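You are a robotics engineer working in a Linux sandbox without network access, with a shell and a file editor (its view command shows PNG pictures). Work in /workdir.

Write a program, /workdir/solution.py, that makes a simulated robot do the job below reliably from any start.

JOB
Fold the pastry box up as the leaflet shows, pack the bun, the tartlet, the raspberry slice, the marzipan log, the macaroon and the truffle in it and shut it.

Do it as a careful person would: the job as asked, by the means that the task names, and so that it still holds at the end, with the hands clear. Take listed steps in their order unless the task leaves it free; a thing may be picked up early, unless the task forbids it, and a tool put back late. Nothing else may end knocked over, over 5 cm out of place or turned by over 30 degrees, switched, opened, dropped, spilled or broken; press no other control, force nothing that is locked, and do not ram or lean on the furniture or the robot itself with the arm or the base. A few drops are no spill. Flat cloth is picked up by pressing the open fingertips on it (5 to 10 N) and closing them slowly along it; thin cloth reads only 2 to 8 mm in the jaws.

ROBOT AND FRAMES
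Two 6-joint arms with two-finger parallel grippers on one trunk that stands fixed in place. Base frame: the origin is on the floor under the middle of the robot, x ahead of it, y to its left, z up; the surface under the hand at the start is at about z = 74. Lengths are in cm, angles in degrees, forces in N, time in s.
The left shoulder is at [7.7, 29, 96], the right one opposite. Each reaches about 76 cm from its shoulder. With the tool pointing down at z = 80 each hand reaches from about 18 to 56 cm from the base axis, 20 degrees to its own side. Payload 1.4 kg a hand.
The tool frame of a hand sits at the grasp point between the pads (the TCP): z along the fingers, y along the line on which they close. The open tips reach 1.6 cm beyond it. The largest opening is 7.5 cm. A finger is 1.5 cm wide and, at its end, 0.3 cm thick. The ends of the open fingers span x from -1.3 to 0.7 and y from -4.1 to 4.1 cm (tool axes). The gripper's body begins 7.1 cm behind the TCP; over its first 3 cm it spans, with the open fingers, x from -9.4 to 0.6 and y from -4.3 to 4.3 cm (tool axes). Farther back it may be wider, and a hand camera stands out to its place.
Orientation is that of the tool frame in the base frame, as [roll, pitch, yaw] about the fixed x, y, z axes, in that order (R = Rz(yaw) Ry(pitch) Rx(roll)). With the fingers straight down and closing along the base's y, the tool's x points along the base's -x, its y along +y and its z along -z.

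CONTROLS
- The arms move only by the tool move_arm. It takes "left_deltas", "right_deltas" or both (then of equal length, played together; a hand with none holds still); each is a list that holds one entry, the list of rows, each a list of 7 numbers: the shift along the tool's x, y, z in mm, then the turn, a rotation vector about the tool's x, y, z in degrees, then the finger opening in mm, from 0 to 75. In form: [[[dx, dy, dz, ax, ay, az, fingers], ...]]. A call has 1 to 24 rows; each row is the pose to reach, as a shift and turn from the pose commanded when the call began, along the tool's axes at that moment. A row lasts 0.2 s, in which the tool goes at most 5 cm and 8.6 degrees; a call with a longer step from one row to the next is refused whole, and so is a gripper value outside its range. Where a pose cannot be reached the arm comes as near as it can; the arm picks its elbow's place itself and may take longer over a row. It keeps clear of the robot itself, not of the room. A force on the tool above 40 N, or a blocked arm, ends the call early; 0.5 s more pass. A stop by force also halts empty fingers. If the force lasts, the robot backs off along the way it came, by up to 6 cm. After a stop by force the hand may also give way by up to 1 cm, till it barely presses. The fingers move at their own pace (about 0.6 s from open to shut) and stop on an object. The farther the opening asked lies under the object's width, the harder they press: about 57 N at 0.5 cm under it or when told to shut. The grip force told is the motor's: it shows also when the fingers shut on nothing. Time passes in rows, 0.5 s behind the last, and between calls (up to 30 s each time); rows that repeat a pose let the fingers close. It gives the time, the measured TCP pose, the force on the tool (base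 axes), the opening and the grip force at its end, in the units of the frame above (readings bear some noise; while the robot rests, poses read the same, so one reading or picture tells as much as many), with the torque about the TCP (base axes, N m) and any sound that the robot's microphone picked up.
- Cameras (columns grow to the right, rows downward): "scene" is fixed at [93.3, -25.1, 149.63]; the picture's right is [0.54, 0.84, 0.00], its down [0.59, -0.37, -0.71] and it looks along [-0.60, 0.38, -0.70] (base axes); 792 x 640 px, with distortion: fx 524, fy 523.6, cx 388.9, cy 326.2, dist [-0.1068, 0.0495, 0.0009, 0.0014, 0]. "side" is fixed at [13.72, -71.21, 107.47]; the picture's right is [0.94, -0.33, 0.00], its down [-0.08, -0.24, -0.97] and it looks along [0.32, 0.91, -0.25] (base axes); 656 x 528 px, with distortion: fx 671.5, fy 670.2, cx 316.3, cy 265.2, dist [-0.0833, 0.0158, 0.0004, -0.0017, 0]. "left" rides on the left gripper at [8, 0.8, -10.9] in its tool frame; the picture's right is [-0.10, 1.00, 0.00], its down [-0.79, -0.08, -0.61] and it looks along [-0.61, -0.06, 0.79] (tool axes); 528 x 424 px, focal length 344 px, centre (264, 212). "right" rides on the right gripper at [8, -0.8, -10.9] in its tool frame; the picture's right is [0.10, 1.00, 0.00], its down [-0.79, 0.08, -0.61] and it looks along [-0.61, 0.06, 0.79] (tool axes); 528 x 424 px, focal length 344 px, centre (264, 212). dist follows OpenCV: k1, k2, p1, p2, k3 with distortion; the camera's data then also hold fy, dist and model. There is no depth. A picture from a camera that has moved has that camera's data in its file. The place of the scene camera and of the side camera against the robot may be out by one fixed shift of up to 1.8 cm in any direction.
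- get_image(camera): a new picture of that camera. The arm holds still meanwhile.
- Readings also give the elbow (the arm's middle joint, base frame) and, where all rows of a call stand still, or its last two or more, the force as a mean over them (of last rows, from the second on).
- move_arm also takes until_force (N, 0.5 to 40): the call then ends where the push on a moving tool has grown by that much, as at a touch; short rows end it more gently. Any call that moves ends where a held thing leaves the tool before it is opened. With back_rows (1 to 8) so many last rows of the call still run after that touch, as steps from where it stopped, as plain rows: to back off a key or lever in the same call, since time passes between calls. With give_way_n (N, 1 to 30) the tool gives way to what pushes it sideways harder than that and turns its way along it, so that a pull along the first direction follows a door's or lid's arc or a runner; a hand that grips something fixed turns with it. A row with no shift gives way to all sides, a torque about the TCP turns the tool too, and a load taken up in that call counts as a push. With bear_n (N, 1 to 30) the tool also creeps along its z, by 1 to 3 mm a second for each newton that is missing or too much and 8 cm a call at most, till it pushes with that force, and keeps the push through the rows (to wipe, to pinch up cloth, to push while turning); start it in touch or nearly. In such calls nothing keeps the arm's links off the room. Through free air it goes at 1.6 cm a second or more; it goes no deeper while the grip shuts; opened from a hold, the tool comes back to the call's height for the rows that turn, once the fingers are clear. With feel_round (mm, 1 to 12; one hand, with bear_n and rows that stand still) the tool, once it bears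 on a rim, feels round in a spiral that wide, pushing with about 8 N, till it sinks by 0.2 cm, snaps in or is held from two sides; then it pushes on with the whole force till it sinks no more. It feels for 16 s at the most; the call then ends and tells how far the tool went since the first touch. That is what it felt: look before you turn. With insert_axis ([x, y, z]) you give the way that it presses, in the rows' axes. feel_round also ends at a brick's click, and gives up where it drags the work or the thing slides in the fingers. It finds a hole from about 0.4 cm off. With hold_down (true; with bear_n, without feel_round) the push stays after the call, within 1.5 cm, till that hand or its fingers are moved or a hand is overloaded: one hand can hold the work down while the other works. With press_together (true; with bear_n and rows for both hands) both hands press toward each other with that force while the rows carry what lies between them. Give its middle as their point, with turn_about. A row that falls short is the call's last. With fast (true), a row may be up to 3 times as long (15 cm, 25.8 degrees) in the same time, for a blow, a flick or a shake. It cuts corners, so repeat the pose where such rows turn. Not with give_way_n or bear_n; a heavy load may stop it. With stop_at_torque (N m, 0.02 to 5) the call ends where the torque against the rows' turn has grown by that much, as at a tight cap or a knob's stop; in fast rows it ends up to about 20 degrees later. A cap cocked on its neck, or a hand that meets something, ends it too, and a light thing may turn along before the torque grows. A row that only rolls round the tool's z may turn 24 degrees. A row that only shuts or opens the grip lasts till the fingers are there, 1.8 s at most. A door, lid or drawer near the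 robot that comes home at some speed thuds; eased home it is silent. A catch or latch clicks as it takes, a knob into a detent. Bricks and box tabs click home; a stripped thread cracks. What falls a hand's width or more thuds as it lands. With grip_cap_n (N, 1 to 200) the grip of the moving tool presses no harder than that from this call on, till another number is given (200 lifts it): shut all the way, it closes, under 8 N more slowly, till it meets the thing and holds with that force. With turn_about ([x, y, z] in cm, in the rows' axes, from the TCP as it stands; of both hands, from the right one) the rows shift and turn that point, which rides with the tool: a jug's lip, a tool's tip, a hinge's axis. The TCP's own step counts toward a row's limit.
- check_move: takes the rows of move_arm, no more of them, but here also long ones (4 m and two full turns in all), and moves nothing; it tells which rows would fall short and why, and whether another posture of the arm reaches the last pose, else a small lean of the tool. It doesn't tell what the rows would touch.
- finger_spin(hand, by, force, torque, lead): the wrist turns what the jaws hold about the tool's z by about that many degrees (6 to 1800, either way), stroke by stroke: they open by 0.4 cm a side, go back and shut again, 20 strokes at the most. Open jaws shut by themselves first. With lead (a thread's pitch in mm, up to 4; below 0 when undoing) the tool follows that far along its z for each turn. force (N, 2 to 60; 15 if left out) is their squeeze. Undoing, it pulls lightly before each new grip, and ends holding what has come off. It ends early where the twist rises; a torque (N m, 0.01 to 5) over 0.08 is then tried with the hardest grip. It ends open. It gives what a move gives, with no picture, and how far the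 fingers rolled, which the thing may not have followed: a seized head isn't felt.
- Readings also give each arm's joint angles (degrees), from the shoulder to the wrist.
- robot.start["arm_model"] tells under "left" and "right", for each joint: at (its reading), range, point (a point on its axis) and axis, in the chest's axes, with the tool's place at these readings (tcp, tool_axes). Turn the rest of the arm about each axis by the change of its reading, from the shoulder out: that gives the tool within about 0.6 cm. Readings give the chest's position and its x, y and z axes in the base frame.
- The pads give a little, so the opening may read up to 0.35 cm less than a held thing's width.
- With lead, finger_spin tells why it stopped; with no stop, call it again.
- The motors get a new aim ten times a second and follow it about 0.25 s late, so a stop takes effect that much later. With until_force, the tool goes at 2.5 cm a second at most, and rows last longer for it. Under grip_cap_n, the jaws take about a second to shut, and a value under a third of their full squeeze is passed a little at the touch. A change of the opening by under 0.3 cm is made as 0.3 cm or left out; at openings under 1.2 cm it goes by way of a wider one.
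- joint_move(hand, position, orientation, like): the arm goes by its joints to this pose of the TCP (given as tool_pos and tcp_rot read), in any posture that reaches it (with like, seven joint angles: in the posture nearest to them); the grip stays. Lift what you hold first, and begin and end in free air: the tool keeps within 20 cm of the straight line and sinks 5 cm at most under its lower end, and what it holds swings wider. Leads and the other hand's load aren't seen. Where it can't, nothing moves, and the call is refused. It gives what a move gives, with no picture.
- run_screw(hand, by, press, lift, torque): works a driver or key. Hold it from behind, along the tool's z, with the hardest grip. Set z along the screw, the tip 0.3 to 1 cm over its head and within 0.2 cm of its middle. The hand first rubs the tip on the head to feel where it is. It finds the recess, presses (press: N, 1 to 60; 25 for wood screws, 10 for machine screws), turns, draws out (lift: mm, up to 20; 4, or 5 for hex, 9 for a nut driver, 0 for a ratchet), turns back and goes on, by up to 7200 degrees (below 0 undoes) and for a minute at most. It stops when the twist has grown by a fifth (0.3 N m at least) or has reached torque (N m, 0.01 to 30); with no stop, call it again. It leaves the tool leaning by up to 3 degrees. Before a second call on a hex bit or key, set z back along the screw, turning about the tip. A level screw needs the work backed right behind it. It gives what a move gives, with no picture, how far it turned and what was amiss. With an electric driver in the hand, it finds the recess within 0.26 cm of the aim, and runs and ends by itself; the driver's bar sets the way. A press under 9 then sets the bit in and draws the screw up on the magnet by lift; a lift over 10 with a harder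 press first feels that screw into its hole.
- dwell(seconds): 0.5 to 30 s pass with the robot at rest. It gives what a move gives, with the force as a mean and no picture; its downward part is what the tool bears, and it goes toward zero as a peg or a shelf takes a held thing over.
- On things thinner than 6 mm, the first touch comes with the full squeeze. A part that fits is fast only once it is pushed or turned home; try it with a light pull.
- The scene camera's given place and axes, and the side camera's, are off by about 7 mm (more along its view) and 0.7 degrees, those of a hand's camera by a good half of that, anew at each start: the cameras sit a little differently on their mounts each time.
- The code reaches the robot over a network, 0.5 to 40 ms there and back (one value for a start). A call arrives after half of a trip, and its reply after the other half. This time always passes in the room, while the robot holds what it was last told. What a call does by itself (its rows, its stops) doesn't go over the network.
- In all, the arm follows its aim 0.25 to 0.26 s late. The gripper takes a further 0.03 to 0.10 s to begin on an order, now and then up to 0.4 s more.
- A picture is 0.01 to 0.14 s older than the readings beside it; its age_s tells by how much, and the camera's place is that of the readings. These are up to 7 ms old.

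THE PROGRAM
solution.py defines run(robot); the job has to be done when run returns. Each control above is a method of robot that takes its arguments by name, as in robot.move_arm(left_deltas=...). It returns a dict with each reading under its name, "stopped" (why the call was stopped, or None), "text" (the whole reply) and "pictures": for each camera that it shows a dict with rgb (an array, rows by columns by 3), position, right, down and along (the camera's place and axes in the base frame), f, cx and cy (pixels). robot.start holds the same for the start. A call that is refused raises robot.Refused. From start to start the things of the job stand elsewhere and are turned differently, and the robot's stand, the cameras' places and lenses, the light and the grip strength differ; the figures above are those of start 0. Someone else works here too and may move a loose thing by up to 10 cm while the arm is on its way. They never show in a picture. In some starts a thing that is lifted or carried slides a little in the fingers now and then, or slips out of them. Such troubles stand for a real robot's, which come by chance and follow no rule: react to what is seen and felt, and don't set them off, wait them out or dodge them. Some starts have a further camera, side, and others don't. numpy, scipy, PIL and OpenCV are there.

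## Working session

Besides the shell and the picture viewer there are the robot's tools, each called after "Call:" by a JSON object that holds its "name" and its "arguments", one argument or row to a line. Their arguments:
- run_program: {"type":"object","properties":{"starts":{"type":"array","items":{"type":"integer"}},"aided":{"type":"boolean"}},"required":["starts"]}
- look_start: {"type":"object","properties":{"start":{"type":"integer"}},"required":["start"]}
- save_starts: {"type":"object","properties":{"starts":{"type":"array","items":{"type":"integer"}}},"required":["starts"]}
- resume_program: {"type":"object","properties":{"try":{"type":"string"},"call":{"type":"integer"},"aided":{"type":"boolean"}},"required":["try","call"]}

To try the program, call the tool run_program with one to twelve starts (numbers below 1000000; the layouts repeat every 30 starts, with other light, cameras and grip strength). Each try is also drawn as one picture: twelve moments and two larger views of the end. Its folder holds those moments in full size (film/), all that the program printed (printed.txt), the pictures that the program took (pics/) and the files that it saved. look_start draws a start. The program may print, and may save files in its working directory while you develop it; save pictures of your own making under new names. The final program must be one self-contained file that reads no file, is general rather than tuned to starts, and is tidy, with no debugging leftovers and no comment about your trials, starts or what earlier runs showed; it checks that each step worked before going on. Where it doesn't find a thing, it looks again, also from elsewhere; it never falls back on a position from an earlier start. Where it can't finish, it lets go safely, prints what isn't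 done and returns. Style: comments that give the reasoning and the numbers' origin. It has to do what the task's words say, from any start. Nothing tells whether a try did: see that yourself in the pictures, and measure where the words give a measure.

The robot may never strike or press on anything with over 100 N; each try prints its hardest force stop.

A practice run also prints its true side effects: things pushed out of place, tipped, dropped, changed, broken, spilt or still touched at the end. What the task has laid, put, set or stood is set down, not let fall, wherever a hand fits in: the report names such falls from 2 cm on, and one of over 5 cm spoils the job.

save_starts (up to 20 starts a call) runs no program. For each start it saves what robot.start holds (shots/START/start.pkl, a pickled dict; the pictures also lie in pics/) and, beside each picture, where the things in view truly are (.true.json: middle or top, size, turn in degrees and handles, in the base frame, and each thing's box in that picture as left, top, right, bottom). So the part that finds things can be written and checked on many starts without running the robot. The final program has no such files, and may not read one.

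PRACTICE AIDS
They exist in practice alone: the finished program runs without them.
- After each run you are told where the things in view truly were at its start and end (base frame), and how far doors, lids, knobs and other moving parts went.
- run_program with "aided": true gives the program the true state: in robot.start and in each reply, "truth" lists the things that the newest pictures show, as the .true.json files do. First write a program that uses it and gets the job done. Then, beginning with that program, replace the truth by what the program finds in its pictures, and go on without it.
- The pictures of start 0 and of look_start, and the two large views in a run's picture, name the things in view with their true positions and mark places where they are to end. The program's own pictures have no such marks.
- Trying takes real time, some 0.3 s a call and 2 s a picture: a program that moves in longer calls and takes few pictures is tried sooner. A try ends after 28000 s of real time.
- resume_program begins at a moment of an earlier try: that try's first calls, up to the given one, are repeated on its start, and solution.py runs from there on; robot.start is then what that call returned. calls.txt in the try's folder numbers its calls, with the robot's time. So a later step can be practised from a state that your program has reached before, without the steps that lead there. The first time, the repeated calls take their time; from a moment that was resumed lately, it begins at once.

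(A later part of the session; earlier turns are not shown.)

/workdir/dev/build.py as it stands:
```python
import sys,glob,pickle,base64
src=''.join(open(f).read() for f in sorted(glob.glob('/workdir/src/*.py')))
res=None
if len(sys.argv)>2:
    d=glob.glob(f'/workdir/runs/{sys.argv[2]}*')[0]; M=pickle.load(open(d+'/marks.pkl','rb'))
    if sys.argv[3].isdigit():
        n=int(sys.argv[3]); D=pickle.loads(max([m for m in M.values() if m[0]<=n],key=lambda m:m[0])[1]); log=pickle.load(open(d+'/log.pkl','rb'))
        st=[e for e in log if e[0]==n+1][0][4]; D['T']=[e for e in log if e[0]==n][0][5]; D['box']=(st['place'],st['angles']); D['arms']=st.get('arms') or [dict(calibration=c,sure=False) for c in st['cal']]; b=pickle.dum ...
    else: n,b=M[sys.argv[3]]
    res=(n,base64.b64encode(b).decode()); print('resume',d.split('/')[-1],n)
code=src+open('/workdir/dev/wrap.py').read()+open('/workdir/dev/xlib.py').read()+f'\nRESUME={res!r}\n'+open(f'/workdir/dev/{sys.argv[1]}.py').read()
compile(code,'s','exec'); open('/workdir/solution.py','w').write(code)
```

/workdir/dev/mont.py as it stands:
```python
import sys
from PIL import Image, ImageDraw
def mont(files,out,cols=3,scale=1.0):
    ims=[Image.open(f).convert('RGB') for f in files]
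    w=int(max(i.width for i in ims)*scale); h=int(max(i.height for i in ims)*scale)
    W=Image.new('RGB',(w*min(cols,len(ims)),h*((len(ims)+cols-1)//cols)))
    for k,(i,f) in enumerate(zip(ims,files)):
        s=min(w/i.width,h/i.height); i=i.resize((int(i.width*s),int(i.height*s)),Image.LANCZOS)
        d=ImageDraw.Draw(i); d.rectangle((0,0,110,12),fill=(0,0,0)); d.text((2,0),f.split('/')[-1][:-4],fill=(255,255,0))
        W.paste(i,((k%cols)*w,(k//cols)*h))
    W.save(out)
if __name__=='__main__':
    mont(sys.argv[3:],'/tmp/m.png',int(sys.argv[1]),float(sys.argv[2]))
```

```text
start 4025: the program ran to its end; ended at 2076 s after 871 calls; force stops 4, the hardest at 40 N; side effects: none; picture: runs/115_start4025/film.png
truly, at the start (base frame, cm): pastry box middle [49.2, 13.3, 74.1], turned 2.0 degrees; bun middle [50.2, -12.6, 75.8], turned -64.0 degrees; pastry box inside top [49.2, 13.4, 74.3], turned 2.0 degrees; tartlet middle [54.4, -21.3, 75.6], turned -64.0 degrees; raspberry slice middle [42.6, -16.3, 75.7], turned -64.0 degrees; marzipan log middle [46.7, -24.9, 75.9], turned -64.0 degrees; macaroon middle [34.9, -19.9, 75.9], turned -64.0 degrees; truffle middle [39.0, -28.6, 75.9], turned -64.0 degrees; pastry box left front ear middle [38.0, 2.1, 74.1], turned to -0.0 degrees (shut 90.0, open 0.0); pastry board middle [44.6, -20.6, 74.4], turned -64.0 degrees; pastry box left side middle [37.7, 12.9, 74.1], turned to 0.0 degrees (shut 90.0, open 0.0); pastry box left back ear middle [37.3, 23.4, 74.1], turned to 0.0 degrees (shut 90.0, open 0.0); pastry box front wall middle [49.6, 2.7, 74.1], turned to -0.0 degrees (shut 90.0, open 0.0); pastry box wall top middle [49.7, 0.0, 74.1], turned to -0.0 degrees (shut 90.0, open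 0.0); pastry box inner wall middle [49.8, -2.7, 74.1], turned to -0.0 degrees (shut 90.0, open 0.0); pastry box back wall middle [48.9, 23.8, 74.1], turned to -0.0 degrees (shut 90.0, open 0.0)
truly, at the end (base frame, cm): pastry box middle [35.0, 17.5, 74.1], turned -2.0 degrees; bun middle [31.1, 20.7, 75.3], turned 3.0 degrees; pastry box inside top [35.0, 17.7, 74.3], turned -2.0 degrees; tartlet middle [30.7, 14.4, 75.1], turned 12.0 degrees; raspberry slice middle [35.8, 14.0, 75.2], turned 87.0 degrees; marzipan log middle [35.8, 20.8, 75.4], turned 78.0 degrees; macaroon middle [40.2, 19.1, 75.4], turned -1.0 degrees; truffle middle [40.0, 14.2, 75.4], turned 23.0 degrees; pastry box left back ear middle [28.8, 25.6, 76.6], turned to 89.6 degrees (shut 90.0, open 0.0); pastry box back wall middle [35.3, 25.8, 76.6], turned to 87.4 degrees (shut 90.0, open 0.0); pastry box left lid wing middle [26.3, 18.2, 77.1], turned to 89.7 degrees (shut 90.0, open 0.0); pastry box right back ear middle [41.8, 25.1, 76.6], turned to 89.4 degrees (shut 90.0, open 0.0); pastry box left side middle [25.9, 17.8, 76.6], turned to 89.5 degrees (shut 90.0, open 0.0); pastry box lid middle [35.0, 18.2, 78.9], turned to 92.9 degrees (shut 90.0, open 0.0); pastry box right lid wing middle [43.6, 17.6, 77.1], turned to 93.3 degrees (shut 90.0, open 0.0); pastry board middle [44.7, -20.6, 74.4], turned -64.0 degrees
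truly, parts that move: pastry box left front ear turns from 90 (shut) to 0 (open) degrees: -0 at the start, -1.7 to 148.8 on the way, 89.6 at the end; pastry box left side turns from 90 (shut) to 0 (open) degrees: 0 at the start, 0 to 135.7 on the way, 89.5 at the end; pastry box left back ear turns from 90 (shut) to 0 (open) degrees: 0 at the start, -1.8 to 151.5 on the way, 89.6 at the end; pastry box front wall turns from 90 (shut) to 0 (open) degrees: -0 at the start, -1.1 to 90.8 on the way, 89.5 at the end; pastry box wall top turns from 90 (shut) to 0 (open) degrees: -0 at the start, -0.2 to 106.7 on the way, 81 at the end; pastry box inner wall turns from 90 (shut) to 0 (open) degrees: -0 at the start, -3.7 to 108.6 on the way, 98 at the end; pastry box back wall turns from 90 (shut) to 0 (open) degrees: -0 at the start, -0.9 to 90.5 on the way, 87.4 at the end; pastry box right side turns from 90 (shut) to 0 (open) degrees: 0 at the start, 0 to 139.6 on the way, 89.5 at the end
The box is folded, packed and shut.

start 4026: the program ran to its end; ended at 2032 s after 854 calls; force stops 0; side effects: none; picture: runs/115_start4026/film.png
truly, at the start (base frame, cm): pastry box middle [38.5, 13.4, 74.1], turned -102.0 degrees; bun middle [57.1, -29.4, 75.8], turned 174.0 degrees; pastry box inside top [38.6, 13.4, 74.3], turned -102.0 degrees; tartlet middle [47.6, -28.4, 75.6], turned 174.0 degrees; raspberry slice middle [58.0, -20.9, 75.7], turned 174.0 degrees; marzipan log middle [48.4, -20.0, 75.9], turned 174.0 degrees; macaroon middle [58.8, -12.4, 75.9], turned 174.0 degrees; truffle middle [49.2, -11.5, 75.9], turned 174.0 degrees; pastry box right front ear middle [25.6, 4.3, 74.1], turned to -0.0 degrees (shut 90.0, open 0.0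); pastry box front wall middle [28.1, 15.5, 74.1], turned to -0.0 degrees (shut 90.0, open 0.0); pastry box wall top middle [25.4, 16.1, 74.1], turned to -0.0 degrees (shut 90.0, open 0.0); pastry box right side middle [36.1, 2.1, 74.1], turned to 0.0 degrees (shut 90.0, open 0.0); pastry box inner wall middle [22.8, 16.6, 74.1], turned to 0.0 degrees (shut 90.0, open 0.0); pastry box right back ear middle [46.4, 0.0, 74.1], turned to 0.0 degrees (shut 90.0, open 0.0); pastry box left front ear middle [30.3, 26.9, 74.1], turned to -0.0 degrees (shut 90.0, open 0.0); pastry box back wall middle [48.8, 11.3, 74.1], turned to -0.0 degrees (shut 90.0, open 0.0)
truly, at the end (base frame, cm): pastry box middle [35.7, 16.1, 74.1], turned 2.0 degrees; bun middle [31.4, 19.3, 75.3], turned -97.0 degrees; pastry box inside top [35.7, 16.3, 74.3], turned 2.0 degrees; tartlet middle [31.5, 13.0, 75.1], turned -96.0 degrees; raspberry slice middle [36.6, 13.0, 75.2], turned -90.0 degrees; marzipan log middle [36.4, 19.6, 75.4], turned -100.0 degrees; macaroon middle [40.7, 18.0, 75.4], turned -120.0 degrees; truffle middle [41.1, 12.8, 75.4], turned -120.0 degrees; pastry box left back ear middle [29.0, 23.7, 76.6], turned to 89.6 degrees (shut 90.0, open 0.0); pastry box back wall middle [35.4, 24.4, 76.6], turned to 87.4 degrees (shut 90.0, open 0.0); pastry box right back ear middle [41.9, 24.2, 76.6], turned to 89.4 degrees (shut 90.0, open 0.0); pastry box left lid wing middle [27.0, 16.2, 77.0], turned to 89.6 degrees (shut 90.0, open 0.0); pastry box lid middle [35.7, 16.8, 78.9], turned to 93.1 degrees (shut 90.0, open 0.0); pastry box left side middle [26.6, 15.8, 76.6], turned to 89.5 degrees (shut 90.0, open 0.0); pastry box right lid wing middle [44.3, 16.8, 77.0],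 turned to 92.1 degrees (shut 90.0, open 0.0); pastry box right side middle [44.9, 16.4, 76.6], turned to 89.5 degrees (shut 90.0, open 0.0)
truly, parts that move: pastry box right front ear turns from 90 (shut) to 0 (open) degrees: -0 at the start, -5.3 to 149.3 on the way, 89.6 at the end; pastry box front wall turns from 90 (shut) to 0 (open) degrees: -0 at the start, -1.6 to 90.8 on the way, 89.5 at the end; pastry box wall top turns from 90 (shut) to 0 (open) degrees: -0 at the start, -0.2 to 106.2 on the way, 81.1 at the end; pastry box right side turns from 90 (shut) to 0 (open) degrees: 0 at the start, 0 to 138.2 on the way, 89.5 at the end; pastry box inner wall turns from 90 (shut) to 0 (open) degrees: 0 at the start, -3.2 to 110.8 on the way, 97.9 at the end; pastry box right back ear turns from 90 (shut) to 0 (open) degrees: 0 at the start, -5.5 to 152.9 on the way, 89.4 at the end; pastry box left front ear turns from 90 (shut) to 0 (open) degrees: -0 at the start, -6.7 to 148.9 on the way, 89.6 at the end; pastry box back wall turns from 90 (shut) to 0 (open) degrees: -0 at the start, -0.7 to 90.6 on the way, 87.4 at the end
The box is folded, packed and shut.

start 4027: the program ran to its end; ended at 2169 s after 913 calls; force stops 1, the hardest at 40 N; side effects: gift slice broken; picture: runs/115_start4027/film.png
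truly, at the start (base frame, cm): pastry box middle [34.0, 19.3, 74.1], turned 24.0 degrees; bun middle [58.5, -15.4, 75.8], turned -63.0 degrees; pastry box inside top [33.9, 19.5, 74.3], turned 24.0 degrees; tartlet middle [62.8, -23.9, 75.6], turned -63.0 degrees; raspberry slice middle [50.9, -19.2, 75.7], turned -63.0 degrees; marzipan log middle [55.3, -27.8, 75.9], turned -63.0 degrees; macaroon middle [43.3, -23.1, 75.9], turned -63.0 degrees; truffle middle [47.7, -31.7, 75.9], turned -63.0 degrees; pastry box left front ear middle [27.8, 4.8, 74.1], turned to -0.0 degrees (shut 90.0, open 0.0); pastry box left side middle [23.4, 14.6, 74.1], turned to 0.0 degrees (shut 90.0, open 0.0); pastry box front wall middle [38.3, 9.7, 74.1], turned to -0.0 degrees (shut 90.0, open 0.0); pastry box wall top middle [39.4, 7.2, 74.1], turned to -0.0 degrees (shut 90.0, open 0.0); pastry box inner wall middle [40.5, 4.7, 74.1], turned to -0.0 degrees (shut 90.0, open 0.0); pastry box left back ear middle [19.2, 24.3, 74.1], turned to 0.0 degrees (shut 90.0, open 0.0); pastry board middle [53.1, -23.5, 74.4], turned -63.0 degrees; pastry box back wall middle [29.7, 29.0, 74.1], turned to -0.0 degrees (shut 90.0, open 0.0)
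truly, at the end (base frame, cm): pastry box middle [35.0, 16.9, 74.1], turned 2.0 degrees; bun middle [30.6, 19.8, 75.3], turned 8.0 degrees; pastry box inside top [35.0, 17.1, 74.3], turned 2.0 degrees; tartlet middle [31.0, 13.5, 75.1], turned 19.0 degrees; raspberry slice middle [36.3, 13.8, 75.2], turned 91.0 degrees; marzipan log middle [35.8, 20.4, 75.4], turned 81.0 degrees; macaroon middle [40.1, 19.0, 75.4], turned 17.0 degrees; truffle middle [40.4, 14.0, 75.4], turned 25.0 degrees; pastry box left back ear middle [28.3, 24.6, 76.6], turned to 89.4 degrees (shut 90.0, open 0.0); pastry box back wall middle [34.8, 25.2, 76.6], turned to 87.4 degrees (shut 90.0, open 0.0); pastry box right back ear middle [41.3, 25.0, 76.6], turned to 89.6 degrees (shut 90.0, open 0.0); pastry box left lid wing middle [26.3, 17.1, 77.1], turned to 90.7 degrees (shut 90.0, open 0.0); pastry box lid middle [35.0, 17.6, 79.0], turned to 92.6 degrees (shut 90.0, open 0.0); pastry box left side middle [25.9, 16.7, 76.6], turned to 89.5 degrees (shut 90.0, open 0.0); pastry box right lid wing middle [43.8, 17.6, 77.1], turned to 88.9 degrees (shut 90.0, open 0.0); pastry box right side middle [44.2, 17.2, 76.6], turned to 89.5 degrees (shut 90.0, open 0.0)
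truly, parts that move: pastry box left front ear turns from 90 (shut) to 0 (open) degrees: -0 at the start, -6.7 to 148.6 on the way, 89.6 at the end; pastry box left side turns from 90 (shut) to 0 (open) degrees: 0 at the start, 0 to 139.1 on the way, 89.5 at the end; pastry box front wall turns from 90 (shut) to 0 (open) degrees: -0 at the start, -2.6 to 90.7 on the way, 89.5 at the end; pastry box wall top turns from 90 (shut) to 0 (open) degrees: -0 at the start, -0.2 to 107.6 on the way, 81 at the end; pastry box inner wall turns from 90 (shut) to 0 (open) degrees: -0 at the start, -2.9 to 110.3 on the way, 98 at the end; pastry box left back ear turns from 90 (shut) to 0 (open) degrees: 0 at the start, -6.8 to 151.8 on the way, 89.4 at the end; pastry box back wall turns from 90 (shut) to 0 (open) degrees: -0 at the start, -0.3 to 90.5 on the way, 87.4 at the end; pastry box right front ear turns from 90 (shut) to 0 (open) degrees: -0 at the start, -7.2 to 149.7 on the way, 89.6 at the end
The box is folded, packed and shut.

start 4028: the program ran to its end; ended at 1949 s after 797 calls; force stops 1, the hardest at 40 N; side effects: none; picture: runs/115_start4028/film.png
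truly, at the start (base frame, cm): pastry box middle [34.5, 22.1, 74.1], turned -97.0 degrees; bun middle [52.1, -7.2, 75.8], turned -111.0 degrees; pastry box inside top [34.7, 22.0, 74.3], turned -97.0 degrees; tartlet middle [48.7, -16.2, 75.6], turned -111.0 degrees; raspberry slice middle [44.2, -4.2, 75.7], turned -111.0 degrees; marzipan log middle [40.7, -13.2, 75.9], turned -111.0 degrees; macaroon middle [36.2, -1.2, 75.9], turned -111.0 degrees; truffle middle [32.8, -10.1, 75.9], turned -111.0 degrees; pastry box right side middle [33.1, 10.6, 74.1], turned to 0.0 degrees (shut 90.0, open 0.0); pastry box right front ear middle [22.5, 11.9, 74.1], turned to -0.0 degrees (shut 90.0, open 0.0); pastry box front wall middle [24.0, 23.3, 74.1], turned to -0.0 degrees (shut 90.0, open 0.0); pastry box wall top middle [21.3, 23.7, 74.1], turned to -0.0 degrees (shut 90.0, open 0.0); pastry box right back ear middle [43.6, 9.3, 74.1], turned to 0.0 degrees (shut 90.0, open 0.0); pastry box inner wall middle [18.6, 24.0, 74.1], turned to 0.0 degrees (shut 90.0, open 0.0); pastry box back wall middle [45.0, 20.8, 74.1], turned to -0.0 degrees (shut 90.0, open 0.0); pastry box left side middle [35.9, 33.5, 74.1], turned to 0.0 degrees (shut 90.0, open 0.0)
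truly, at the end (base frame, cm): pastry box middle [34.7, 17.6, 74.1], turned -1.0 degrees; bun middle [30.7, 20.3, 75.3], turned -53.0 degrees; pastry box inside top [34.7, 17.8, 74.3], turned -1.0 degrees; tartlet middle [30.7, 14.3, 75.1], turned -44.0 degrees; raspberry slice middle [35.7, 14.3, 75.2], turned -93.0 degrees; marzipan log middle [35.6, 20.8, 75.4], turned -91.0 degrees; macaroon middle [39.9, 19.1, 75.4], turned -75.0 degrees; truffle middle [40.0, 13.9, 75.4], turned -65.0 degrees; pastry box left back ear middle [28.3, 25.5, 76.6], turned to 89.5 degrees (shut 90.0, open 0.0); pastry box back wall middle [34.8, 25.9, 76.6], turned to 87.4 degrees (shut 90.0, open 0.0); pastry box right back ear middle [41.3, 25.3, 76.6], turned to 89.4 degrees (shut 90.0, open 0.0); pastry box lid middle [34.7, 18.3, 78.9], turned to 92.8 degrees (shut 90.0, open 0.0); pastry box left lid wing middle [26.0, 18.1, 77.1], turned to 89.9 degrees (shut 90.0, open 0.0); pastry box left side middle [25.5, 17.7, 76.6], turned to 89.5 degrees (shut 90.0, open 0.0); pastry box right lid wing middle [43.3, 17.9, 77.1], turned to 91.9 degrees (shut 90.0, open 0.0); pastry box right side middle [43.9, 17.5, 76.6], turned to 89.5 degrees (shut 90.0, open 0.0)
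truly, parts that move: pastry box right side turns from 90 (shut) to 0 (open) degrees: 0 at the start, 0 to 138.4 on the way, 89.5 at the end; pastry box right front ear turns from 90 (shut) to 0 (open) degrees: -0 at the start, -5.6 to 149.4 on the way, 89.6 at the end; pastry box front wall turns from 90 (shut) to 0 (open) degrees: -0 at the start, -2.1 to 90.1 on the way, 89.5 at the end; pastry box wall top turns from 90 (shut) to 0 (open) degrees: -0 at the start, -0.3 to 107.9 on the way, 81 at the end; pastry box right back ear turns from 90 (shut) to 0 (open) degrees: 0 at the start, -5.8 to 152.1 on the way, 89.4 at the end; pastry box inner wall turns from 90 (shut) to 0 (open) degrees: 0 at the start, -3.4 to 108 on the way, 98 at the end; pastry box back wall turns from 90 (shut) to 0 (open) degrees: -0 at the start, -1.1 to 90.5 on the way, 87.4 at the end; pastry box left side turns from 90 (shut) to 0 (open) degrees: 0 at the start, 0 to 138.9 on the way, 89.5 at the end
The box is folded, packed and shut.

start 4029: the program ran to its end; ended at 2062 s after 870 calls; force stops 1, the hardest at 40 N; side effects: none; picture: runs/115_start4029/film.png
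truly, at the start (base frame, cm): pastry box middle [33.6, 20.1, 74.1], turned -109.0 degrees; bun middle [32.1, -15.8, 75.8], turned -20.0 degrees; pastry box inside top [33.8, 20.0, 74.3], turned -109.0 degrees; tartlet middle [41.1, -19.1, 75.6], turned -20.0 degrees; raspberry slice middle [29.2, -23.7, 75.7], turned -20.0 degrees; marzipan log middle [38.2, -27.0, 75.9], turned -20.0 degrees; macaroon middle [26.3, -31.7, 75.9], turned -20.0 degrees; truffle middle [35.3, -35.0, 75.9], turned -20.0 degrees; pastry box right side middle [29.9, 9.1, 74.1], turned to 0.0 degrees (shut 90.0, open 0.0); pastry board middle [33.7, -25.4, 74.4], turned -20.0 degrees; pastry box right front ear middle [19.7, 12.6, 74.1], turned to -0.0 degrees (shut 90.0, open 0.0); pastry box right back ear middle [39.9, 5.8, 74.1], turned to 0.0 degrees (shut 90.0, open 0.0); pastry box front wall middle [23.6, 23.5, 74.1], turned to -0.0 degrees (shut 90.0, open 0.0); pastry box back wall middle [43.6, 16.7, 74.1], turned to -0.0 degrees (shut 90.0, open 0.0); pastry box wall top middle [21.0, 24.3, 74.1], turned to -0.0 degrees (shut 90.0, open 0.0); pastry box right lid wing middle [50.1, 3.4, 74.1], turned to 0.0 degrees (shut 90.0, open 0.0)
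truly, at the end (base frame, cm): pastry box middle [35.8, 16.6, 74.1], turned 1.0 degrees; bun middle [31.8, 19.7, 75.3], turned 28.0 degrees; pastry box inside top [35.8, 16.8, 74.3], turned 1.0 degrees; tartlet middle [32.0, 13.7, 75.1], turned 50.0 degrees; raspberry slice middle [37.0, 13.6, 75.2], turned 87.0 degrees; marzipan log middle [36.8, 20.2, 75.4], turned 81.0 degrees; macaroon middle [40.9, 18.8, 75.4], turned 1.0 degrees; truffle middle [41.3, 13.4, 75.4], turned 76.0 degrees; pastry box left back ear middle [29.2, 24.3, 76.6], turned to 89.4 degrees (shut 90.0, open 0.0); pastry box back wall middle [35.7, 24.9, 76.6], turned to 87.4 degrees (shut 90.0, open 0.0); pastry board middle [33.7, -25.4, 74.4], turned -20.0 degrees; pastry box right back ear middle [42.2, 24.6, 76.6], turned to 89.4 degrees (shut 90.0, open 0.0); pastry box left lid wing middle [27.1, 16.9, 77.0], turned to 89.7 degrees (shut 90.0, open 0.0); pastry box lid middle [35.8, 17.3, 78.8], turned to 93.3 degrees (shut 90.0, open 0.0); pastry box left side middle [26.7, 16.5, 76.6], turned to 89.5 degrees (shut 90.0, open 0.0); pastry box leaflet middle [61.0, 52.3, 87.3], turned -89.0 degrees
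truly, parts that move: pastry box right side turns from 90 (shut) to 0 (open) degrees: 0 at the start, 0 to 138.5 on the way, 89.5 at the end; pastry box right front ear turns from 90 (shut) to 0 (open) degrees: -0 at the start, -8.2 to 149.5 on the way, 89.6 at the end; pastry box right back ear turns from 90 (shut) to 0 (open) degrees: 0 at the start, -8.2 to 152.6 on the way, 89.4 at the end; pastry box front wall turns from 90 (shut) to 0 (open) degrees: -0 at the start, -2.9 to 90.8 on the way, 89.5 at the end; pastry box back wall turns from 90 (shut) to 0 (open) degrees: -0 at the start, -1.7 to 90.5 on the way, 87.4 at the end; pastry box wall top turns from 90 (shut) to 0 (open) degrees: -0 at the start, -0.2 to 108.3 on the way, 81.5 at the end; pastry box right lid wing turns from 90 (shut) to 0 (open) degrees: 0 at the start, 0 to 148.9 on the way, 88.3 at the end; pastry box left side turns from 90 (shut) to 0 (open) degrees: 0 at the start, 0 to 135.3 on the way, 89.5 at the end
The box is folded, packed and shut.

start 4030: the program ran to its end; ended at 2197 s after 925 calls; force stops 1, the hardest at 40 N; side effects: none; picture: runs/115_start4030/film.png
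truly, at the start (base frame, cm): pastry box middle [41.6, 25.3, 74.1], turned -88.0 degrees; bun middle [31.9, -11.0, 75.8], turned 112.0 degrees; pastry box inside top [41.8, 25.3, 74.3], turned -88.0 degrees; tartlet middle [28.4, -2.1, 75.6], turned 112.0 degrees; raspberry slice middle [39.8, -7.9, 75.7], turned 112.0 degrees; marzipan log middle [36.3, 1.1, 75.9], turned 112.0 degrees; macaroon middle [47.7, -4.7, 75.9], turned 112.0 degrees; truffle middle [44.2, 4.2, 75.9], turned 112.0 degrees; pastry box front wall middle [31.0, 25.0, 74.1], turned to -0.0 degrees (shut 90.0, open 0.0); pastry box wall top middle [28.3, 24.9, 74.1], turned to -0.0 degrees (shut 90.0, open 0.0); pastry box inner wall middle [25.6, 24.8, 74.1], turned to 0.0 degrees (shut 90.0, open 0.0); pastry board middle [38.0, -3.4, 74.4], turned 112.0 degrees; pastry box right front ear middle [31.2, 13.4, 74.1], turned to -0.0 degrees (shut 90.0, open 0.0); pastry box left front ear middle [30.5, 36.5, 74.1], turned to -0.0 degrees (shut 90.0, open 0.0); pastry box right side middle [41.9, 13.7, 74.1], turned to 0.0 degrees (shut 90.0, open 0.0); pastry box left side middle [41.3, 36.8, 74.1], turned to 0.0 degrees (shut 90.0, open 0.0)
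truly, at the end (base frame, cm): pastry box middle [34.1, 18.3, 74.1], turned 2.0 degrees; bun middle [30.0, 20.6, 75.3], turned 163.0 degrees; pastry box inside top [34.1, 18.5, 74.3], turned 2.0 degrees; tartlet middle [30.3, 14.8, 75.1], turned 140.0 degrees; raspberry slice middle [35.2, 15.5, 75.2], turned 91.0 degrees; marzipan log middle [34.9, 21.5, 75.4], turned 91.0 degrees; macaroon middle [39.1, 20.2, 75.4], turned 169.0 degrees; truffle middle [39.6, 14.8, 75.4], turned 160.0 degrees; pastry box left back ear middle [27.3, 25.9, 76.6], turned to 89.4 degrees (shut 90.0, open 0.0); pastry box back wall middle [33.8, 26.6, 76.6], turned to 87.4 degrees (shut 90.0, open 0.0); pastry box right back ear middle [40.3, 26.3, 76.6], turned to 89.4 degrees (shut 90.0, open 0.0); pastry box lid middle [34.1, 19.0, 78.9], turned to 92.9 degrees (shut 90.0, open 0.0); pastry box left lid wing middle [25.3, 18.4, 77.1], turned to 88.3 degrees (shut 90.0, open 0.0); pastry box left side middle [24.9, 18.0, 76.6], turned to 89.5 degrees (shut 90.0, open 0.0); pastry box right lid wing middle [42.7, 19.0, 77.1], turned to 90.4 degrees (shut 90.0, open 0.0); pastry box right side middle [43.2, 18.6, 76.6], turned to 89.5 degrees (shut 90.0, open 0.0)
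truly, parts that move: pastry box front wall turns from 90 (shut) to 0 (open) degrees: -0 at the start, -1.8 to 90.7 on the way, 89.5 at the end; pastry box wall top turns from 90 (shut) to 0 (open) degrees: -0 at the start, -0.2 to 107.4 on the way, 81.2 at the end; pastry box inner wall turns from 90 (shut) to 0 (open) degrees: 0 at the start, -3.3 to 109.2 on the way, 97.8 at the end; pastry box right front ear turns from 90 (shut) to 0 (open) degrees: -0 at the start, -5.8 to 148.9 on the way, 89.6 at the end; pastry box left front ear turns from 90 (shut) to 0 (open) degrees: -0 at the start, -6.7 to 149.2 on the way, 89.6 at the end; pastry box right side turns from 90 (shut) to 0 (open) degrees: 0 at the start, 0 to 138.6 on the way, 89.5 at the end; pastry box left side turns from 90 (shut) to 0 (open) degrees: 0 at the start, 0 to 139.1 on the way, 89.5 at the end; pastry box back wall turns from 90 (shut) to 0 (open) degrees: -0 at the start, -0.5 to 90.5 on the way, 87.4 at the end
The box is folded, packed and shut.

start 4031: the program ran to its end; ended at 2139 s after 920 calls; force stops 1, the hardest at 40 N; side effects: none; picture: runs/115_start4031/film.png
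truly, at the start (base frame, cm): pastry box middle [29.8, 14.9, 74.1], turned -24.0 degrees; bun middle [31.7, -38.0, 75.8], turned 140.0 degrees; pastry box inside top [29.9, 15.1, 74.3], turned -24.0 degrees; tartlet middle [24.4, -31.8, 75.6], turned 140.0 degrees; raspberry slice middle [37.2, -31.5, 75.7], turned 140.0 degrees; marzipan log middle [29.9, -25.3, 75.9], turned 140.0 degrees; macaroon middle [42.8, -25.0, 75.9], turned 140.0 degrees; truffle middle [35.4, -18.8, 75.9], turned 140.0 degrees; pastry box wall top middle [24.3, 2.8, 74.1], turned to -0.0 degrees (shut 90.0, open 0.0); pastry box inner wall middle [23.2, 0.3, 74.1], turned to -0.0 degrees (shut 90.0, open 0.0); pastry board middle [33.6, -28.4, 74.4], turned 140.0 degrees; pastry box front wall middle [25.5, 5.3, 74.1], turned to -0.0 degrees (shut 90.0, open 0.0); pastry box right front ear middle [35.9, 0.4, 74.1], turned to -0.0 degrees (shut 90.0, open 0.0); pastry box right side middle [40.4, 10.2, 74.1], turned to 0.0 degrees (shut 90.0, open 0.0); pastry box left front ear middle [14.9, 9.9, 74.1], turned to -0.0 degrees (shut 90.0, open 0.0); pastry box left side middle [19.3, 19.7, 74.1], turned to 0.0 degrees (shut 90.0, open 0.0)
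truly, at the end (base frame, cm): pastry box middle [37.8, 15.8, 74.1], turned 4.0 degrees; bun middle [33.5, 18.2, 75.3], turned -76.0 degrees; pastry box inside top [37.8, 16.0, 74.3], turned 4.0 degrees; raspberry slice middle [39.0, 12.6, 75.2], turned -89.0 degrees; marzipan log middle [38.5, 18.8, 75.4], turned -96.0 degrees; macaroon middle [43.2, 18.3, 75.4], turned -148.0 degrees; truffle middle [43.3, 12.6, 75.4], turned -152.0 degrees; pastry board middle [33.7, -28.4, 74.4], turned 140.0 degrees; pastry box left back ear middle [30.8, 23.2, 76.6], turned to 89.4 degrees (shut 90.0, open 0.0); pastry box back wall middle [37.3, 24.1, 76.6], turned to 87.4 degrees (shut 90.0, open 0.0); pastry box right back ear middle [43.7, 24.1, 76.6], turned to 89.4 degrees (shut 90.0, open 0.0); pastry box left lid wing middle [29.1, 15.6, 77.0], turned to 88.3 degrees (shut 90.0, open 0.0); pastry box lid middle [37.8, 16.5, 78.9], turned to 93.2 degrees (shut 90.0, open 0.0); pastry box left side middle [28.7, 15.2, 76.6], turned to 89.5 degrees (shut 90.0, open 0.0); pastry box right lid wing middle [46.5, 16.8, 77.0], turned to 87.8 degrees (shut 90.0, open 0.0); pastry box right side middle [47.0, 16.5, 76.6], turned to 89.6 degrees (shut 90.0, open 0.0)
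truly, parts that move: pastry box wall top turns from 90 (shut) to 0 (open) degrees: -0 at the start, -0.2 to 107.2 on the way, 81.2 at the end; pastry box inner wall turns from 90 (shut) to 0 (open) degrees: -0 at the start, -3.2 to 108.4 on the way, 97.9 at the end; pastry box front wall turns from 90 (shut) to 0 (open) degrees: -0 at the start, -2.9 to 90.8 on the way, 89.5 at the end; pastry box right front ear turns from 90 (shut) to 0 (open) degrees: -0 at the start, -6.7 to 149.2 on the way, 89.6 at the end; pastry box right side turns from 90 (shut) to 0 (open) degrees: 0 at the start, 0 to 139.4 on the way, 89.6 at the end; pastry box left front ear turns from 90 (shut) to 0 (open) degrees: -0 at the start, -1.4 to 149 on the way, 89.6 at the end; pastry box left side turns from 90 (shut) to 0 (open) degrees: 0 at the start, 0 to 135.4 on the way, 89.5 at the end; pastry box back wall turns from 90 (shut) to 0 (open) degrees: -0 at the start, -1 to 90.6 on the way, 87.4 at the end
The box is folded, packed and shut.

start 4032: the program ran to its end; ended at 2192 s after 942 calls; force stops 4, the hardest at 40 N; side effects: none; picture: runs/115_start4032/film.png
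truly, at the start (base frame, cm): pastry box middle [40.7, 25.4, 74.1], turned -108.0 degrees; bun middle [37.6, -19.6, 75.8], turned 166.0 degrees; pastry box inside top [40.8, 25.3, 74.3], turned -108.0 degrees; tartlet middle [28.3, -17.3, 75.6], turned 166.0 degrees; raspberry slice middle [39.7, -11.4, 75.7], turned 166.0 degrees; marzipan log middle [30.4, -9.0, 75.9], turned 166.0 degrees; macaroon middle [41.8, -3.2, 75.9], turned 166.0 degrees; truffle middle [32.5, -0.8, 75.9], turned 166.0 degrees; pastry board middle [35.0, -10.2, 74.4], turned 166.0 degrees; pastry box right front ear middle [26.9, 17.6, 74.1], turned to -0.0 degrees (shut 90.0, open 0.0); pastry box right side middle [37.2, 14.3, 74.1], turned to 0.0 degrees (shut 90.0, open 0.0); pastry box front wall middle [30.6, 28.6, 74.1], turned to -0.0 degrees (shut 90.0, open 0.0); pastry box wall top middle [28.0, 29.4, 74.1], turned to -0.0 degrees (shut 90.0, open 0.0); pastry box inner wall middle [25.4, 30.2, 74.1], turned to 0.0 degrees (shut 90.0, open 0.0); pastry box right back ear middle [47.2, 11.2, 74.1], turned to 0.0 degrees (shut 90.0, open 0.0); pastry box back wall middle [50.8, 22.1, 74.1], turned to -0.0 degrees (shut 90.0, open 0.0)
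truly, at the end (base frame, cm): pastry box middle [36.0, 16.5, 74.1], turned -2.0 degrees; bun middle [32.1, 19.7, 75.3], turned -126.0 degrees; pastry box inside top [36.0, 16.6, 74.3], turned -2.0 degrees; tartlet middle [31.9, 13.5, 75.1], turned -167.0 degrees; raspberry slice middle [37.1, 13.2, 75.2], turned -94.0 degrees; marzipan log middle [37.2, 19.7, 75.4], turned -102.0 degrees; macaroon middle [41.4, 18.3, 75.4], turned -147.0 degrees; truffle middle [41.3, 12.8, 75.4], turned -158.0 degrees; pastry box left back ear middle [29.8, 24.5, 76.6], turned to 89.5 degrees (shut 90.0, open 0.0); pastry box back wall middle [36.3, 24.7, 76.6], turned to 87.4 degrees (shut 90.0, open 0.0); pastry box right back ear middle [42.7, 24.1, 76.6], turned to 89.5 degrees (shut 90.0, open 0.0); pastry box left lid wing middle [27.4, 17.1, 77.1], turned to 91.0 degrees (shut 90.0, open 0.0); pastry box left side middle [26.8, 16.8, 76.6], turned to 89.5 degrees (shut 90.0, open 0.0); pastry box lid middle [36.0, 17.2, 78.9], turned to 92.7 degrees (shut 90.0, open 0.0); pastry box right lid wing middle [44.7, 16.6, 77.1], turned to 91.7 degrees (shut 90.0, open 0.0); pastry box right side middle [45.2, 16.2, 76.6], turned to 89.5 degrees (shut 90.0, open 0.0)
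truly, parts that move: pastry box right front ear turns from 90 (shut) to 0 (open) degrees: -0 at the start, -10.7 to 149.1 on the way, 89.6 at the end; pastry box right side turns from 90 (shut) to 0 (open) degrees: 0 at the start, 0 to 139.7 on the way, 89.5 at the end; pastry box front wall turns from 90 (shut) to 0 (open) degrees: -0 at the start, -1.6 to 91.2 on the way, 89.5 at the end; pastry box wall top turns from 90 (shut) to 0 (open) degrees: -0 at the start, -0.2 to 108.1 on the way, 81.2 at the end; pastry box inner wall turns from 90 (shut) to 0 (open) degrees: 0 at the start, -2.5 to 108.9 on the way, 97.9 at the end; pastry box right back ear turns from 90 (shut) to 0 (open) degrees: 0 at the start, -10.7 to 152.2 on the way, 89.5 at the end; pastry box back wall turns from 90 (shut) to 0 (open) degrees: -0 at the start, -0.7 to 90.5 on the way, 87.4 at the end; pastry box left front ear turns from 90 (shut) to 0 (open) degrees: -0 at the start, -6.7 to 148.6 on the way, 89.6 at the end
The box is folded, packed and shut.

start 4033: the program ran to its end; ended at 2292 s after 977 calls; force stops 1, the hardest at 40 N; side effects: none; picture: runs/115_start4033/film.png
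truly, at the start (base frame, cm): pastry box middle [45.7, 24.9, 74.1], turned -1.0 degrees; bun middle [53.2, -25.6, 75.8], turned 120.0 degrees; pastry box inside top [45.7, 25.0, 74.3], turned -1.0 degrees; tartlet middle [48.4, -17.3, 75.6], turned 120.0 degrees; raspberry slice middle [60.6, -21.3, 75.7], turned 120.0 degrees; marzipan log middle [55.7, -13.0, 75.9], turned 120.0 degrees; macaroon middle [67.9, -17.0, 75.9], turned 120.0 degrees; truffle middle [63.1, -8.7, 75.9], turned 120.0 degrees; pastry box left front ear middle [33.9, 14.4, 74.1], turned to -0.0 degrees (shut 90.0, open 0.0); pastry box left side middle [34.1, 25.2, 74.1], turned to 0.0 degrees (shut 90.0, open 0.0); pastry box inner wall middle [45.3, 8.9, 74.1], turned to -0.0 degrees (shut 90.0, open 0.0); pastry box wall top middle [45.3, 11.5, 74.1], turned to -0.0 degrees (shut 90.0, open 0.0); pastry box front wall middle [45.4, 14.3, 74.1], turned to -0.0 degrees (shut 90.0, open 0.0); pastry box left back ear middle [34.4, 35.7, 74.1], turned to 0.0 degrees (shut 90.0, open 0.0); pastry box right front ear middle [57.0, 13.8, 74.1], turned to -0.0 degrees (shut 90.0, open 0.0); pastry box back wall middle [46.0, 35.4, 74.1], turned to -0.0 degrees (shut 90.0, open 0.0)
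truly, at the end (base frame, cm): pastry box middle [35.8, 16.7, 74.1], turned 0.0 degrees; bun middle [31.7, 19.4, 75.3], turned -161.0 degrees; pastry box inside top [35.8, 16.9, 74.3], turned 0.0 degrees; tartlet middle [31.7, 13.5, 75.1], turned -171.0 degrees; raspberry slice middle [36.8, 13.5, 75.2], turned -93.0 degrees; marzipan log middle [36.6, 19.9, 75.4], turned -100.0 degrees; macaroon middle [41.0, 18.2, 75.4], turned -161.0 degrees; truffle middle [41.1, 12.9, 75.4], turned -174.0 degrees; pastry box left back ear middle [29.4, 24.6, 76.6], turned to 89.6 degrees (shut 90.0, open 0.0); pastry box back wall middle [35.8, 25.0, 76.6], turned to 87.4 degrees (shut 90.0, open 0.0); pastry box right back ear middle [42.3, 24.6, 76.6], turned to 89.7 degrees (shut 90.0, open 0.0); pastry box left lid wing middle [27.1, 17.1, 77.0], turned to 89.9 degrees (shut 90.0, open 0.0); pastry box lid middle [35.8, 17.5, 78.9], turned to 93.2 degrees (shut 90.0, open 0.0); pastry box left side middle [26.7, 16.7, 76.6], turned to 89.5 degrees (shut 90.0, open 0.0); pastry box right lid wing middle [44.6, 17.2, 77.0], turned to 89.6 degrees (shut 90.0, open 0.0); pastry box right side middle [45.0, 16.8, 76.6], turned to 89.5 degrees (shut 90.0, open 0.0)
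truly, parts that move: pastry box left front ear turns from 90 (shut) to 0 (open) degrees: -0 at the start, -3.2 to 149 on the way, 89.6 at the end; pastry box left side turns from 90 (shut) to 0 (open) degrees: 0 at the start, 0 to 136.8 on the way, 89.5 at the end; pastry box inner wall turns from 90 (shut) to 0 (open) degrees: -0 at the start, -3.8 to 107.5 on the way, 97.8 at the end; pastry box wall top turns from 90 (shut) to 0 (open) degrees: -0 at the start, -0.3 to 106.6 on the way, 81.2 at the end; pastry box front wall turns from 90 (shut) to 0 (open) degrees: -0 at the start, -2.2 to 90.8 on the way, 89.5 at the end; pastry box left back ear turns from 90 (shut) to 0 (open) degrees: 0 at the start, -3.4 to 151.6 on the way, 89.6 at the end; pastry box right front ear turns from 90 (shut) to 0 (open) degrees: -0 at the start, -7.1 to 149 on the way, 89.6 at the end; pastry box back wall turns from 90 (shut) to 0 (open) degrees: -0 at the start, -0.2 to 90.6 on the way, 87.4 at the end
The box is folded, packed and shut.
```

```bash
cd /workdir; ls runs/115_start4022/pics | grep png | sed 's/.png//' | tr '\n' ' '; echo; grep -n 'def lock_front' -B32 -A48 src/55_fold.py
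```

```text
000_left 000_right 000_scene 000_side 002_scene 006_left 009_left 011_left 014_left 016_left 019_left 021_left 024_left 026_left 030_scene 034_left 050_left 054_left 057_left 076_left 080_left 083_left 094_left 097_left 100_left 109_left 113_left 115_left 132_left 136_left 138_left 155_left 159_left 162_left 172_left 176_left 179_left 189_left 193_left 195_left 205_left 209_left 211_left 220_left 223_left 227_left 234_left 237_left 243_right 245_right 247_right 249_right 251_right 253_right 255_right 258_right 260_right 263_right 269_left 279_left 289_left 298_left 310_left 313_left 316_right 320_left 338_left 341_left 344_left 354_left 357_left 359_left 364_right 374_left 377_left 379_left 385_right 395_left 398_left 401_left 406_right 431_left 434_left 436_left 440_right 464_left 467_left 470_left 475_right 479_left 482_left 484_left 489_right 514_left 517_left 520_left 527_left 530_left 532_left 535_left 538_left 540_left 545_right 569_left 572_left 574_left 582_left 585_left 587_left 592_right 621_left 624_left 626_left 630_right 641_left 645_left 647_left 652_right 676_left 679_left 682_left 687_right 710_left 713_left 
326-
327-
328-def raise_front(job, way):
329-    """Pushes the front wall upright once.  It springs back to about 52 degrees."""
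330-    arm, front, at = job.right, job.box.angles["front wall"], lambda *a: scoop_step(way, *a)
331-    y, z = under_wall(front, 0)[:2]
332-    job.approach(arm, at(y - 3, z + 4, 40, 7.5))
333-    job.act(arm, [at(y - 2.2, z + 1, 40, 7.5), at(y - 1.7, z - 0.2, 40, 7.5)], 0.4)
334-    job.act(arm, [at(y, z - 0.1, 40, 7.5)], 0.2)
335-    job.act(arm, [at(*under_wall(a, 5)) for a in np.linspace(front, 90, 5)[1:]], 0.12)
336-    job.wait(4)
337-    job.act(arm, [at(*under_wall(a, 0)) for a in (80, 65, 50)] + [at(-13.5, 3.5, 40, 7.5), at(-14, 6, 40, 7.5)], 0.4)
338-
339-
340-def tuck_front(job, way):
341-    """Pushes the wall upright and the inner wall down inside it.  The hand ends astride both."""
342-    arm, front, hook, at = job.right, job.box.angles["front wall"], job.hook(), lambda *a: scoop_step(way, *a)
343-    y, z = on_wall(front, 0)[:2]
344-    job.approach(arm, at(y - 4, z + 3, 46, 7.5))
345-    job.act(arm, [at(y - 2, z, 46, 7.5)], 0.4)
346-    job.act(arm, [at(*on_wall(a, 4)) for a in np.linspace(front, 90, 3)], 0.2)
347-    # The push on the hook helps to hold the wall up, so the outer tip pushes lightly: each degree past
348-    # upright levers the ears 8 degrees inward, under the hook.  Easing off once lets them spring back.
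349-    # The hook pushes back with 1 N for every 5.5 degrees that it is bent from where it rests.
350-    stages = [(50, 0, 4), (90, 0, 3), (90, 15, 3), (75, 0, 3),
351-              (90, 0, 4), (90, 20, 5), (90, 40, 5), (90, 55, 4), (90, 67, 3)]
352-    path = [on_wall(90, 4)] + [tucking(top, inner, inward, np.clip((top + inner - max(hook, 58)) / 5.5, 0, 11))
353-                               for top, inner, inward in stages if hook < 80 or top + inner > hook - 5]
354-    for a, b in zip(path, path[1:]):
355-        job.act(arm, [at(*stage) for stage in np.linspace(a, b, 6)[1:]], 0.3)
356-
357-
358:def lock_front(job, way):
359-    arm, at = job.right, lambda *a: scoop_step(way, *a)
360-    squeezing = lambda z, down: at(-8.3, z, 0, 1, 0, down)._replace(opening=0)
361-    astride = [at(-9.3, 7, 0, 6), at(-9.3, 1.8, 0, 6)]
362-    if job.hook() < 145:
363-        tuck_front(job, way)
364-    else:
365-        job.approach(arm, astride[0])
366-        job.act(arm, astride, 0.3)
367-    for again in (True, False):
368-        # The full squeeze brings the tabs over their slots, and a light one, sliding down, draws them in.
369-        job.act(arm, [at(-8.3, 1.8, 0, 2.3)] * 2 + [squeezing(1.8, 0)] * 6)
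370-        if not 0.7 < arm.opening < 1.1:                   # the two walls with an ear between them read 0.85
371-            break
372-        job.act(arm, [squeezing(1.8, 0)] * 3, grip_cap_n=8)
373-        job.act(arm, [squeezing(1.2, 6)] + [squeezing(0.7, 12)] * 6 + [squeezing(1, 3)], 0.15, grip_cap_n=8)
374-        job.act(arm, [at(-9, 1.9, 0, 2.4)] * 3 + [at(-9, 7, 0, 2.4), at(-7.6, 7, 36, 0)], 0.4, grip_cap_n=FREE_GRIP)
375-        # The backs of the fingers press the rim's inner edge down, which takes the tabs home.
376-        job.act(arm, [at(-6.8, 5.5, 36, 0)] + [at(-6.8, 4.5, 36, 0, 0, 5)] * 8 + [at(-7.6, 7, 36, 0)], 0.2)
377-        if "click" in job.heard or not again:
378-            return
379-        job.act(arm, astride, 0.3)
380-    job.act(arm, [at(-9.5, 1.9, 0, 6)] * 3 + [at(-9.5, 6.5, 10, 6)], 0.4)
381-
382-
383-# ----------------------------------------------------------------------- the back wall and the lid
384-
385-def backward(angle):
386-    return np.array([0, cos(angle), sin(angle)])
387-
388-
389-def flap_step(flip, back, opening, depth=2.0):
390-    """A grip on the lid's flap, with the back wall and the lid raised as one by `back`."""
391-    return Hinge(8.15 * Y + 20.15 * backward(back), (0, 1, 0), flip).gripping(min(82 + back, 138), opening, depth)
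392-
393-
394-def push_step(skew, angle, along, slope, gap=0.0):
395-    """Shut fingertips, pointing down at `slope`, `along` cm up the outside of the lid, which stands at
396-    `angle` to the table.  The back wall takes 0.82 of that angle until it is upright.  While the lid is
397-    flatter than the fingers' backs (20 degrees), its end rests on them."""
398-    off = HALF_CARD + 0.3 + gap + (15.35 - along) * np.tan(np.radians(max(slope + 20 - angle, 0)))
399-    z = unit(skew * X - backward(slope))
400-    x = unit(-X + z * z[0])
401-    return Step(8.15 * Y + 4.8 * backward(min(0.82 * angle, 90)) + along * backward(angle) + off * backward(angle - 90),
402-                np.column_stack([x, np.cross(z, x), z]), 0)
403-
404-
405-def behind_lid(skew, angle):
406-    """The first poses of a push: over the lid's end, under it, and by its outside."""
```

```bash
cd /workdir/runs/115_start4022/pics; python /workdir/dev/mont.py 4 0.62 398_left.png 401_left.png 434_left.png 436_left.png 467_left.png 470_left.png 482_left.png 484_left.png 517_left.png 520_left.png 530_left.png 532_left.png 572_left.png 574_left.png 624_left.png 626_left.png; cd /workdir; sed -n 296,326p src/55_fold.py
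```

```text
def tucking(top, inner, inward, down):
    """The outer tip on the upright wall and the inner one 3.9 cm along the inner wall."""
    crease = 0.68 * forward(90 + top) + [0, 0.15, 4.81]
    _, y, z = crease + 3.9 * forward(90 + top + inner) + HALF_CARD * forward(top + inner)
    rise = max(z - 2.2, 0)
    return -8.3, z - rise, np.degrees(np.arctan2(rise, y)), np.hypot(rise, y), inward, down


def front_need(arm):
    def poses(way):
        return [hook_step(way, 0, 62, 4, 7), hook_step(way, 0, 62, 0), hook_step(way, 58, 90, 0),
                scoop_step(way, -14.5, 0.8, 40, 7.5), scoop_step(way, *on_wall(90, 0)),
                scoop_step(way, -8.3, 1, 0, 2.4), scoop_step(way, -9, 7, 0, 4)]
    return Need(arm, {(flip, skew): poses((flip, skew)) for skew in SKEWS for flip in FLIPS})


def lift_front(job, way, top=58):
    """Draws the front wall up by its hook, till it rests high enough for a fingertip to go under it."""
    arm, front, hook = job.right, job.box.angles["front wall"], job.hook()
    at = lambda *a, **k: hook_step(way, *a, **k)
    angle = min(front + hook, 90)
    job.approach(arm, at(front, angle, 4, 7))
    job.act(arm, [at(front, angle, 4)] + [at(front, angle, 0)] * 4)
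    if arm.opening < 0.08:
        raise Trouble("the fingers missed the inner wall")
    job.act(arm, [at(a, min(a + hook, 90), 0, force=4) for a in np.linspace(front, top, 6)], 0.3)
    job.wait(5)
    rest = rest_after(top)
    job.act(arm, [at(rest, 90, 0)] + [at(rest, 90, 4)] * 2 + [at(rest, 85, 4, 7)])
```

View /tmp/m.png

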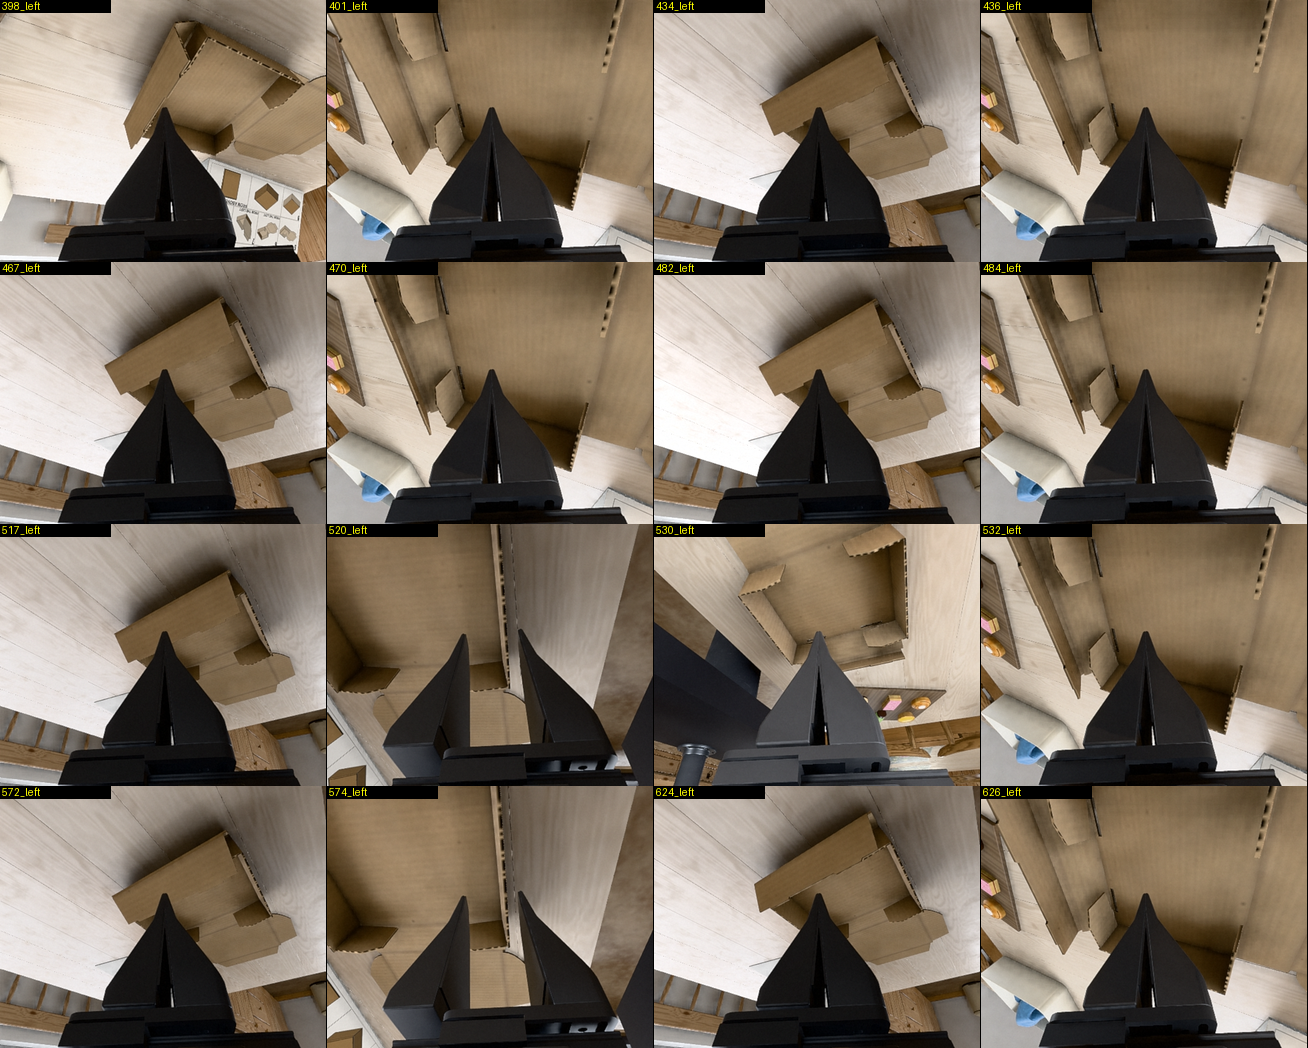

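```bash
cd /workdir; cat dev/x3.py; python dev/build.py x3
```

```text
def main(job): stages(job,'bearings','shut')
```

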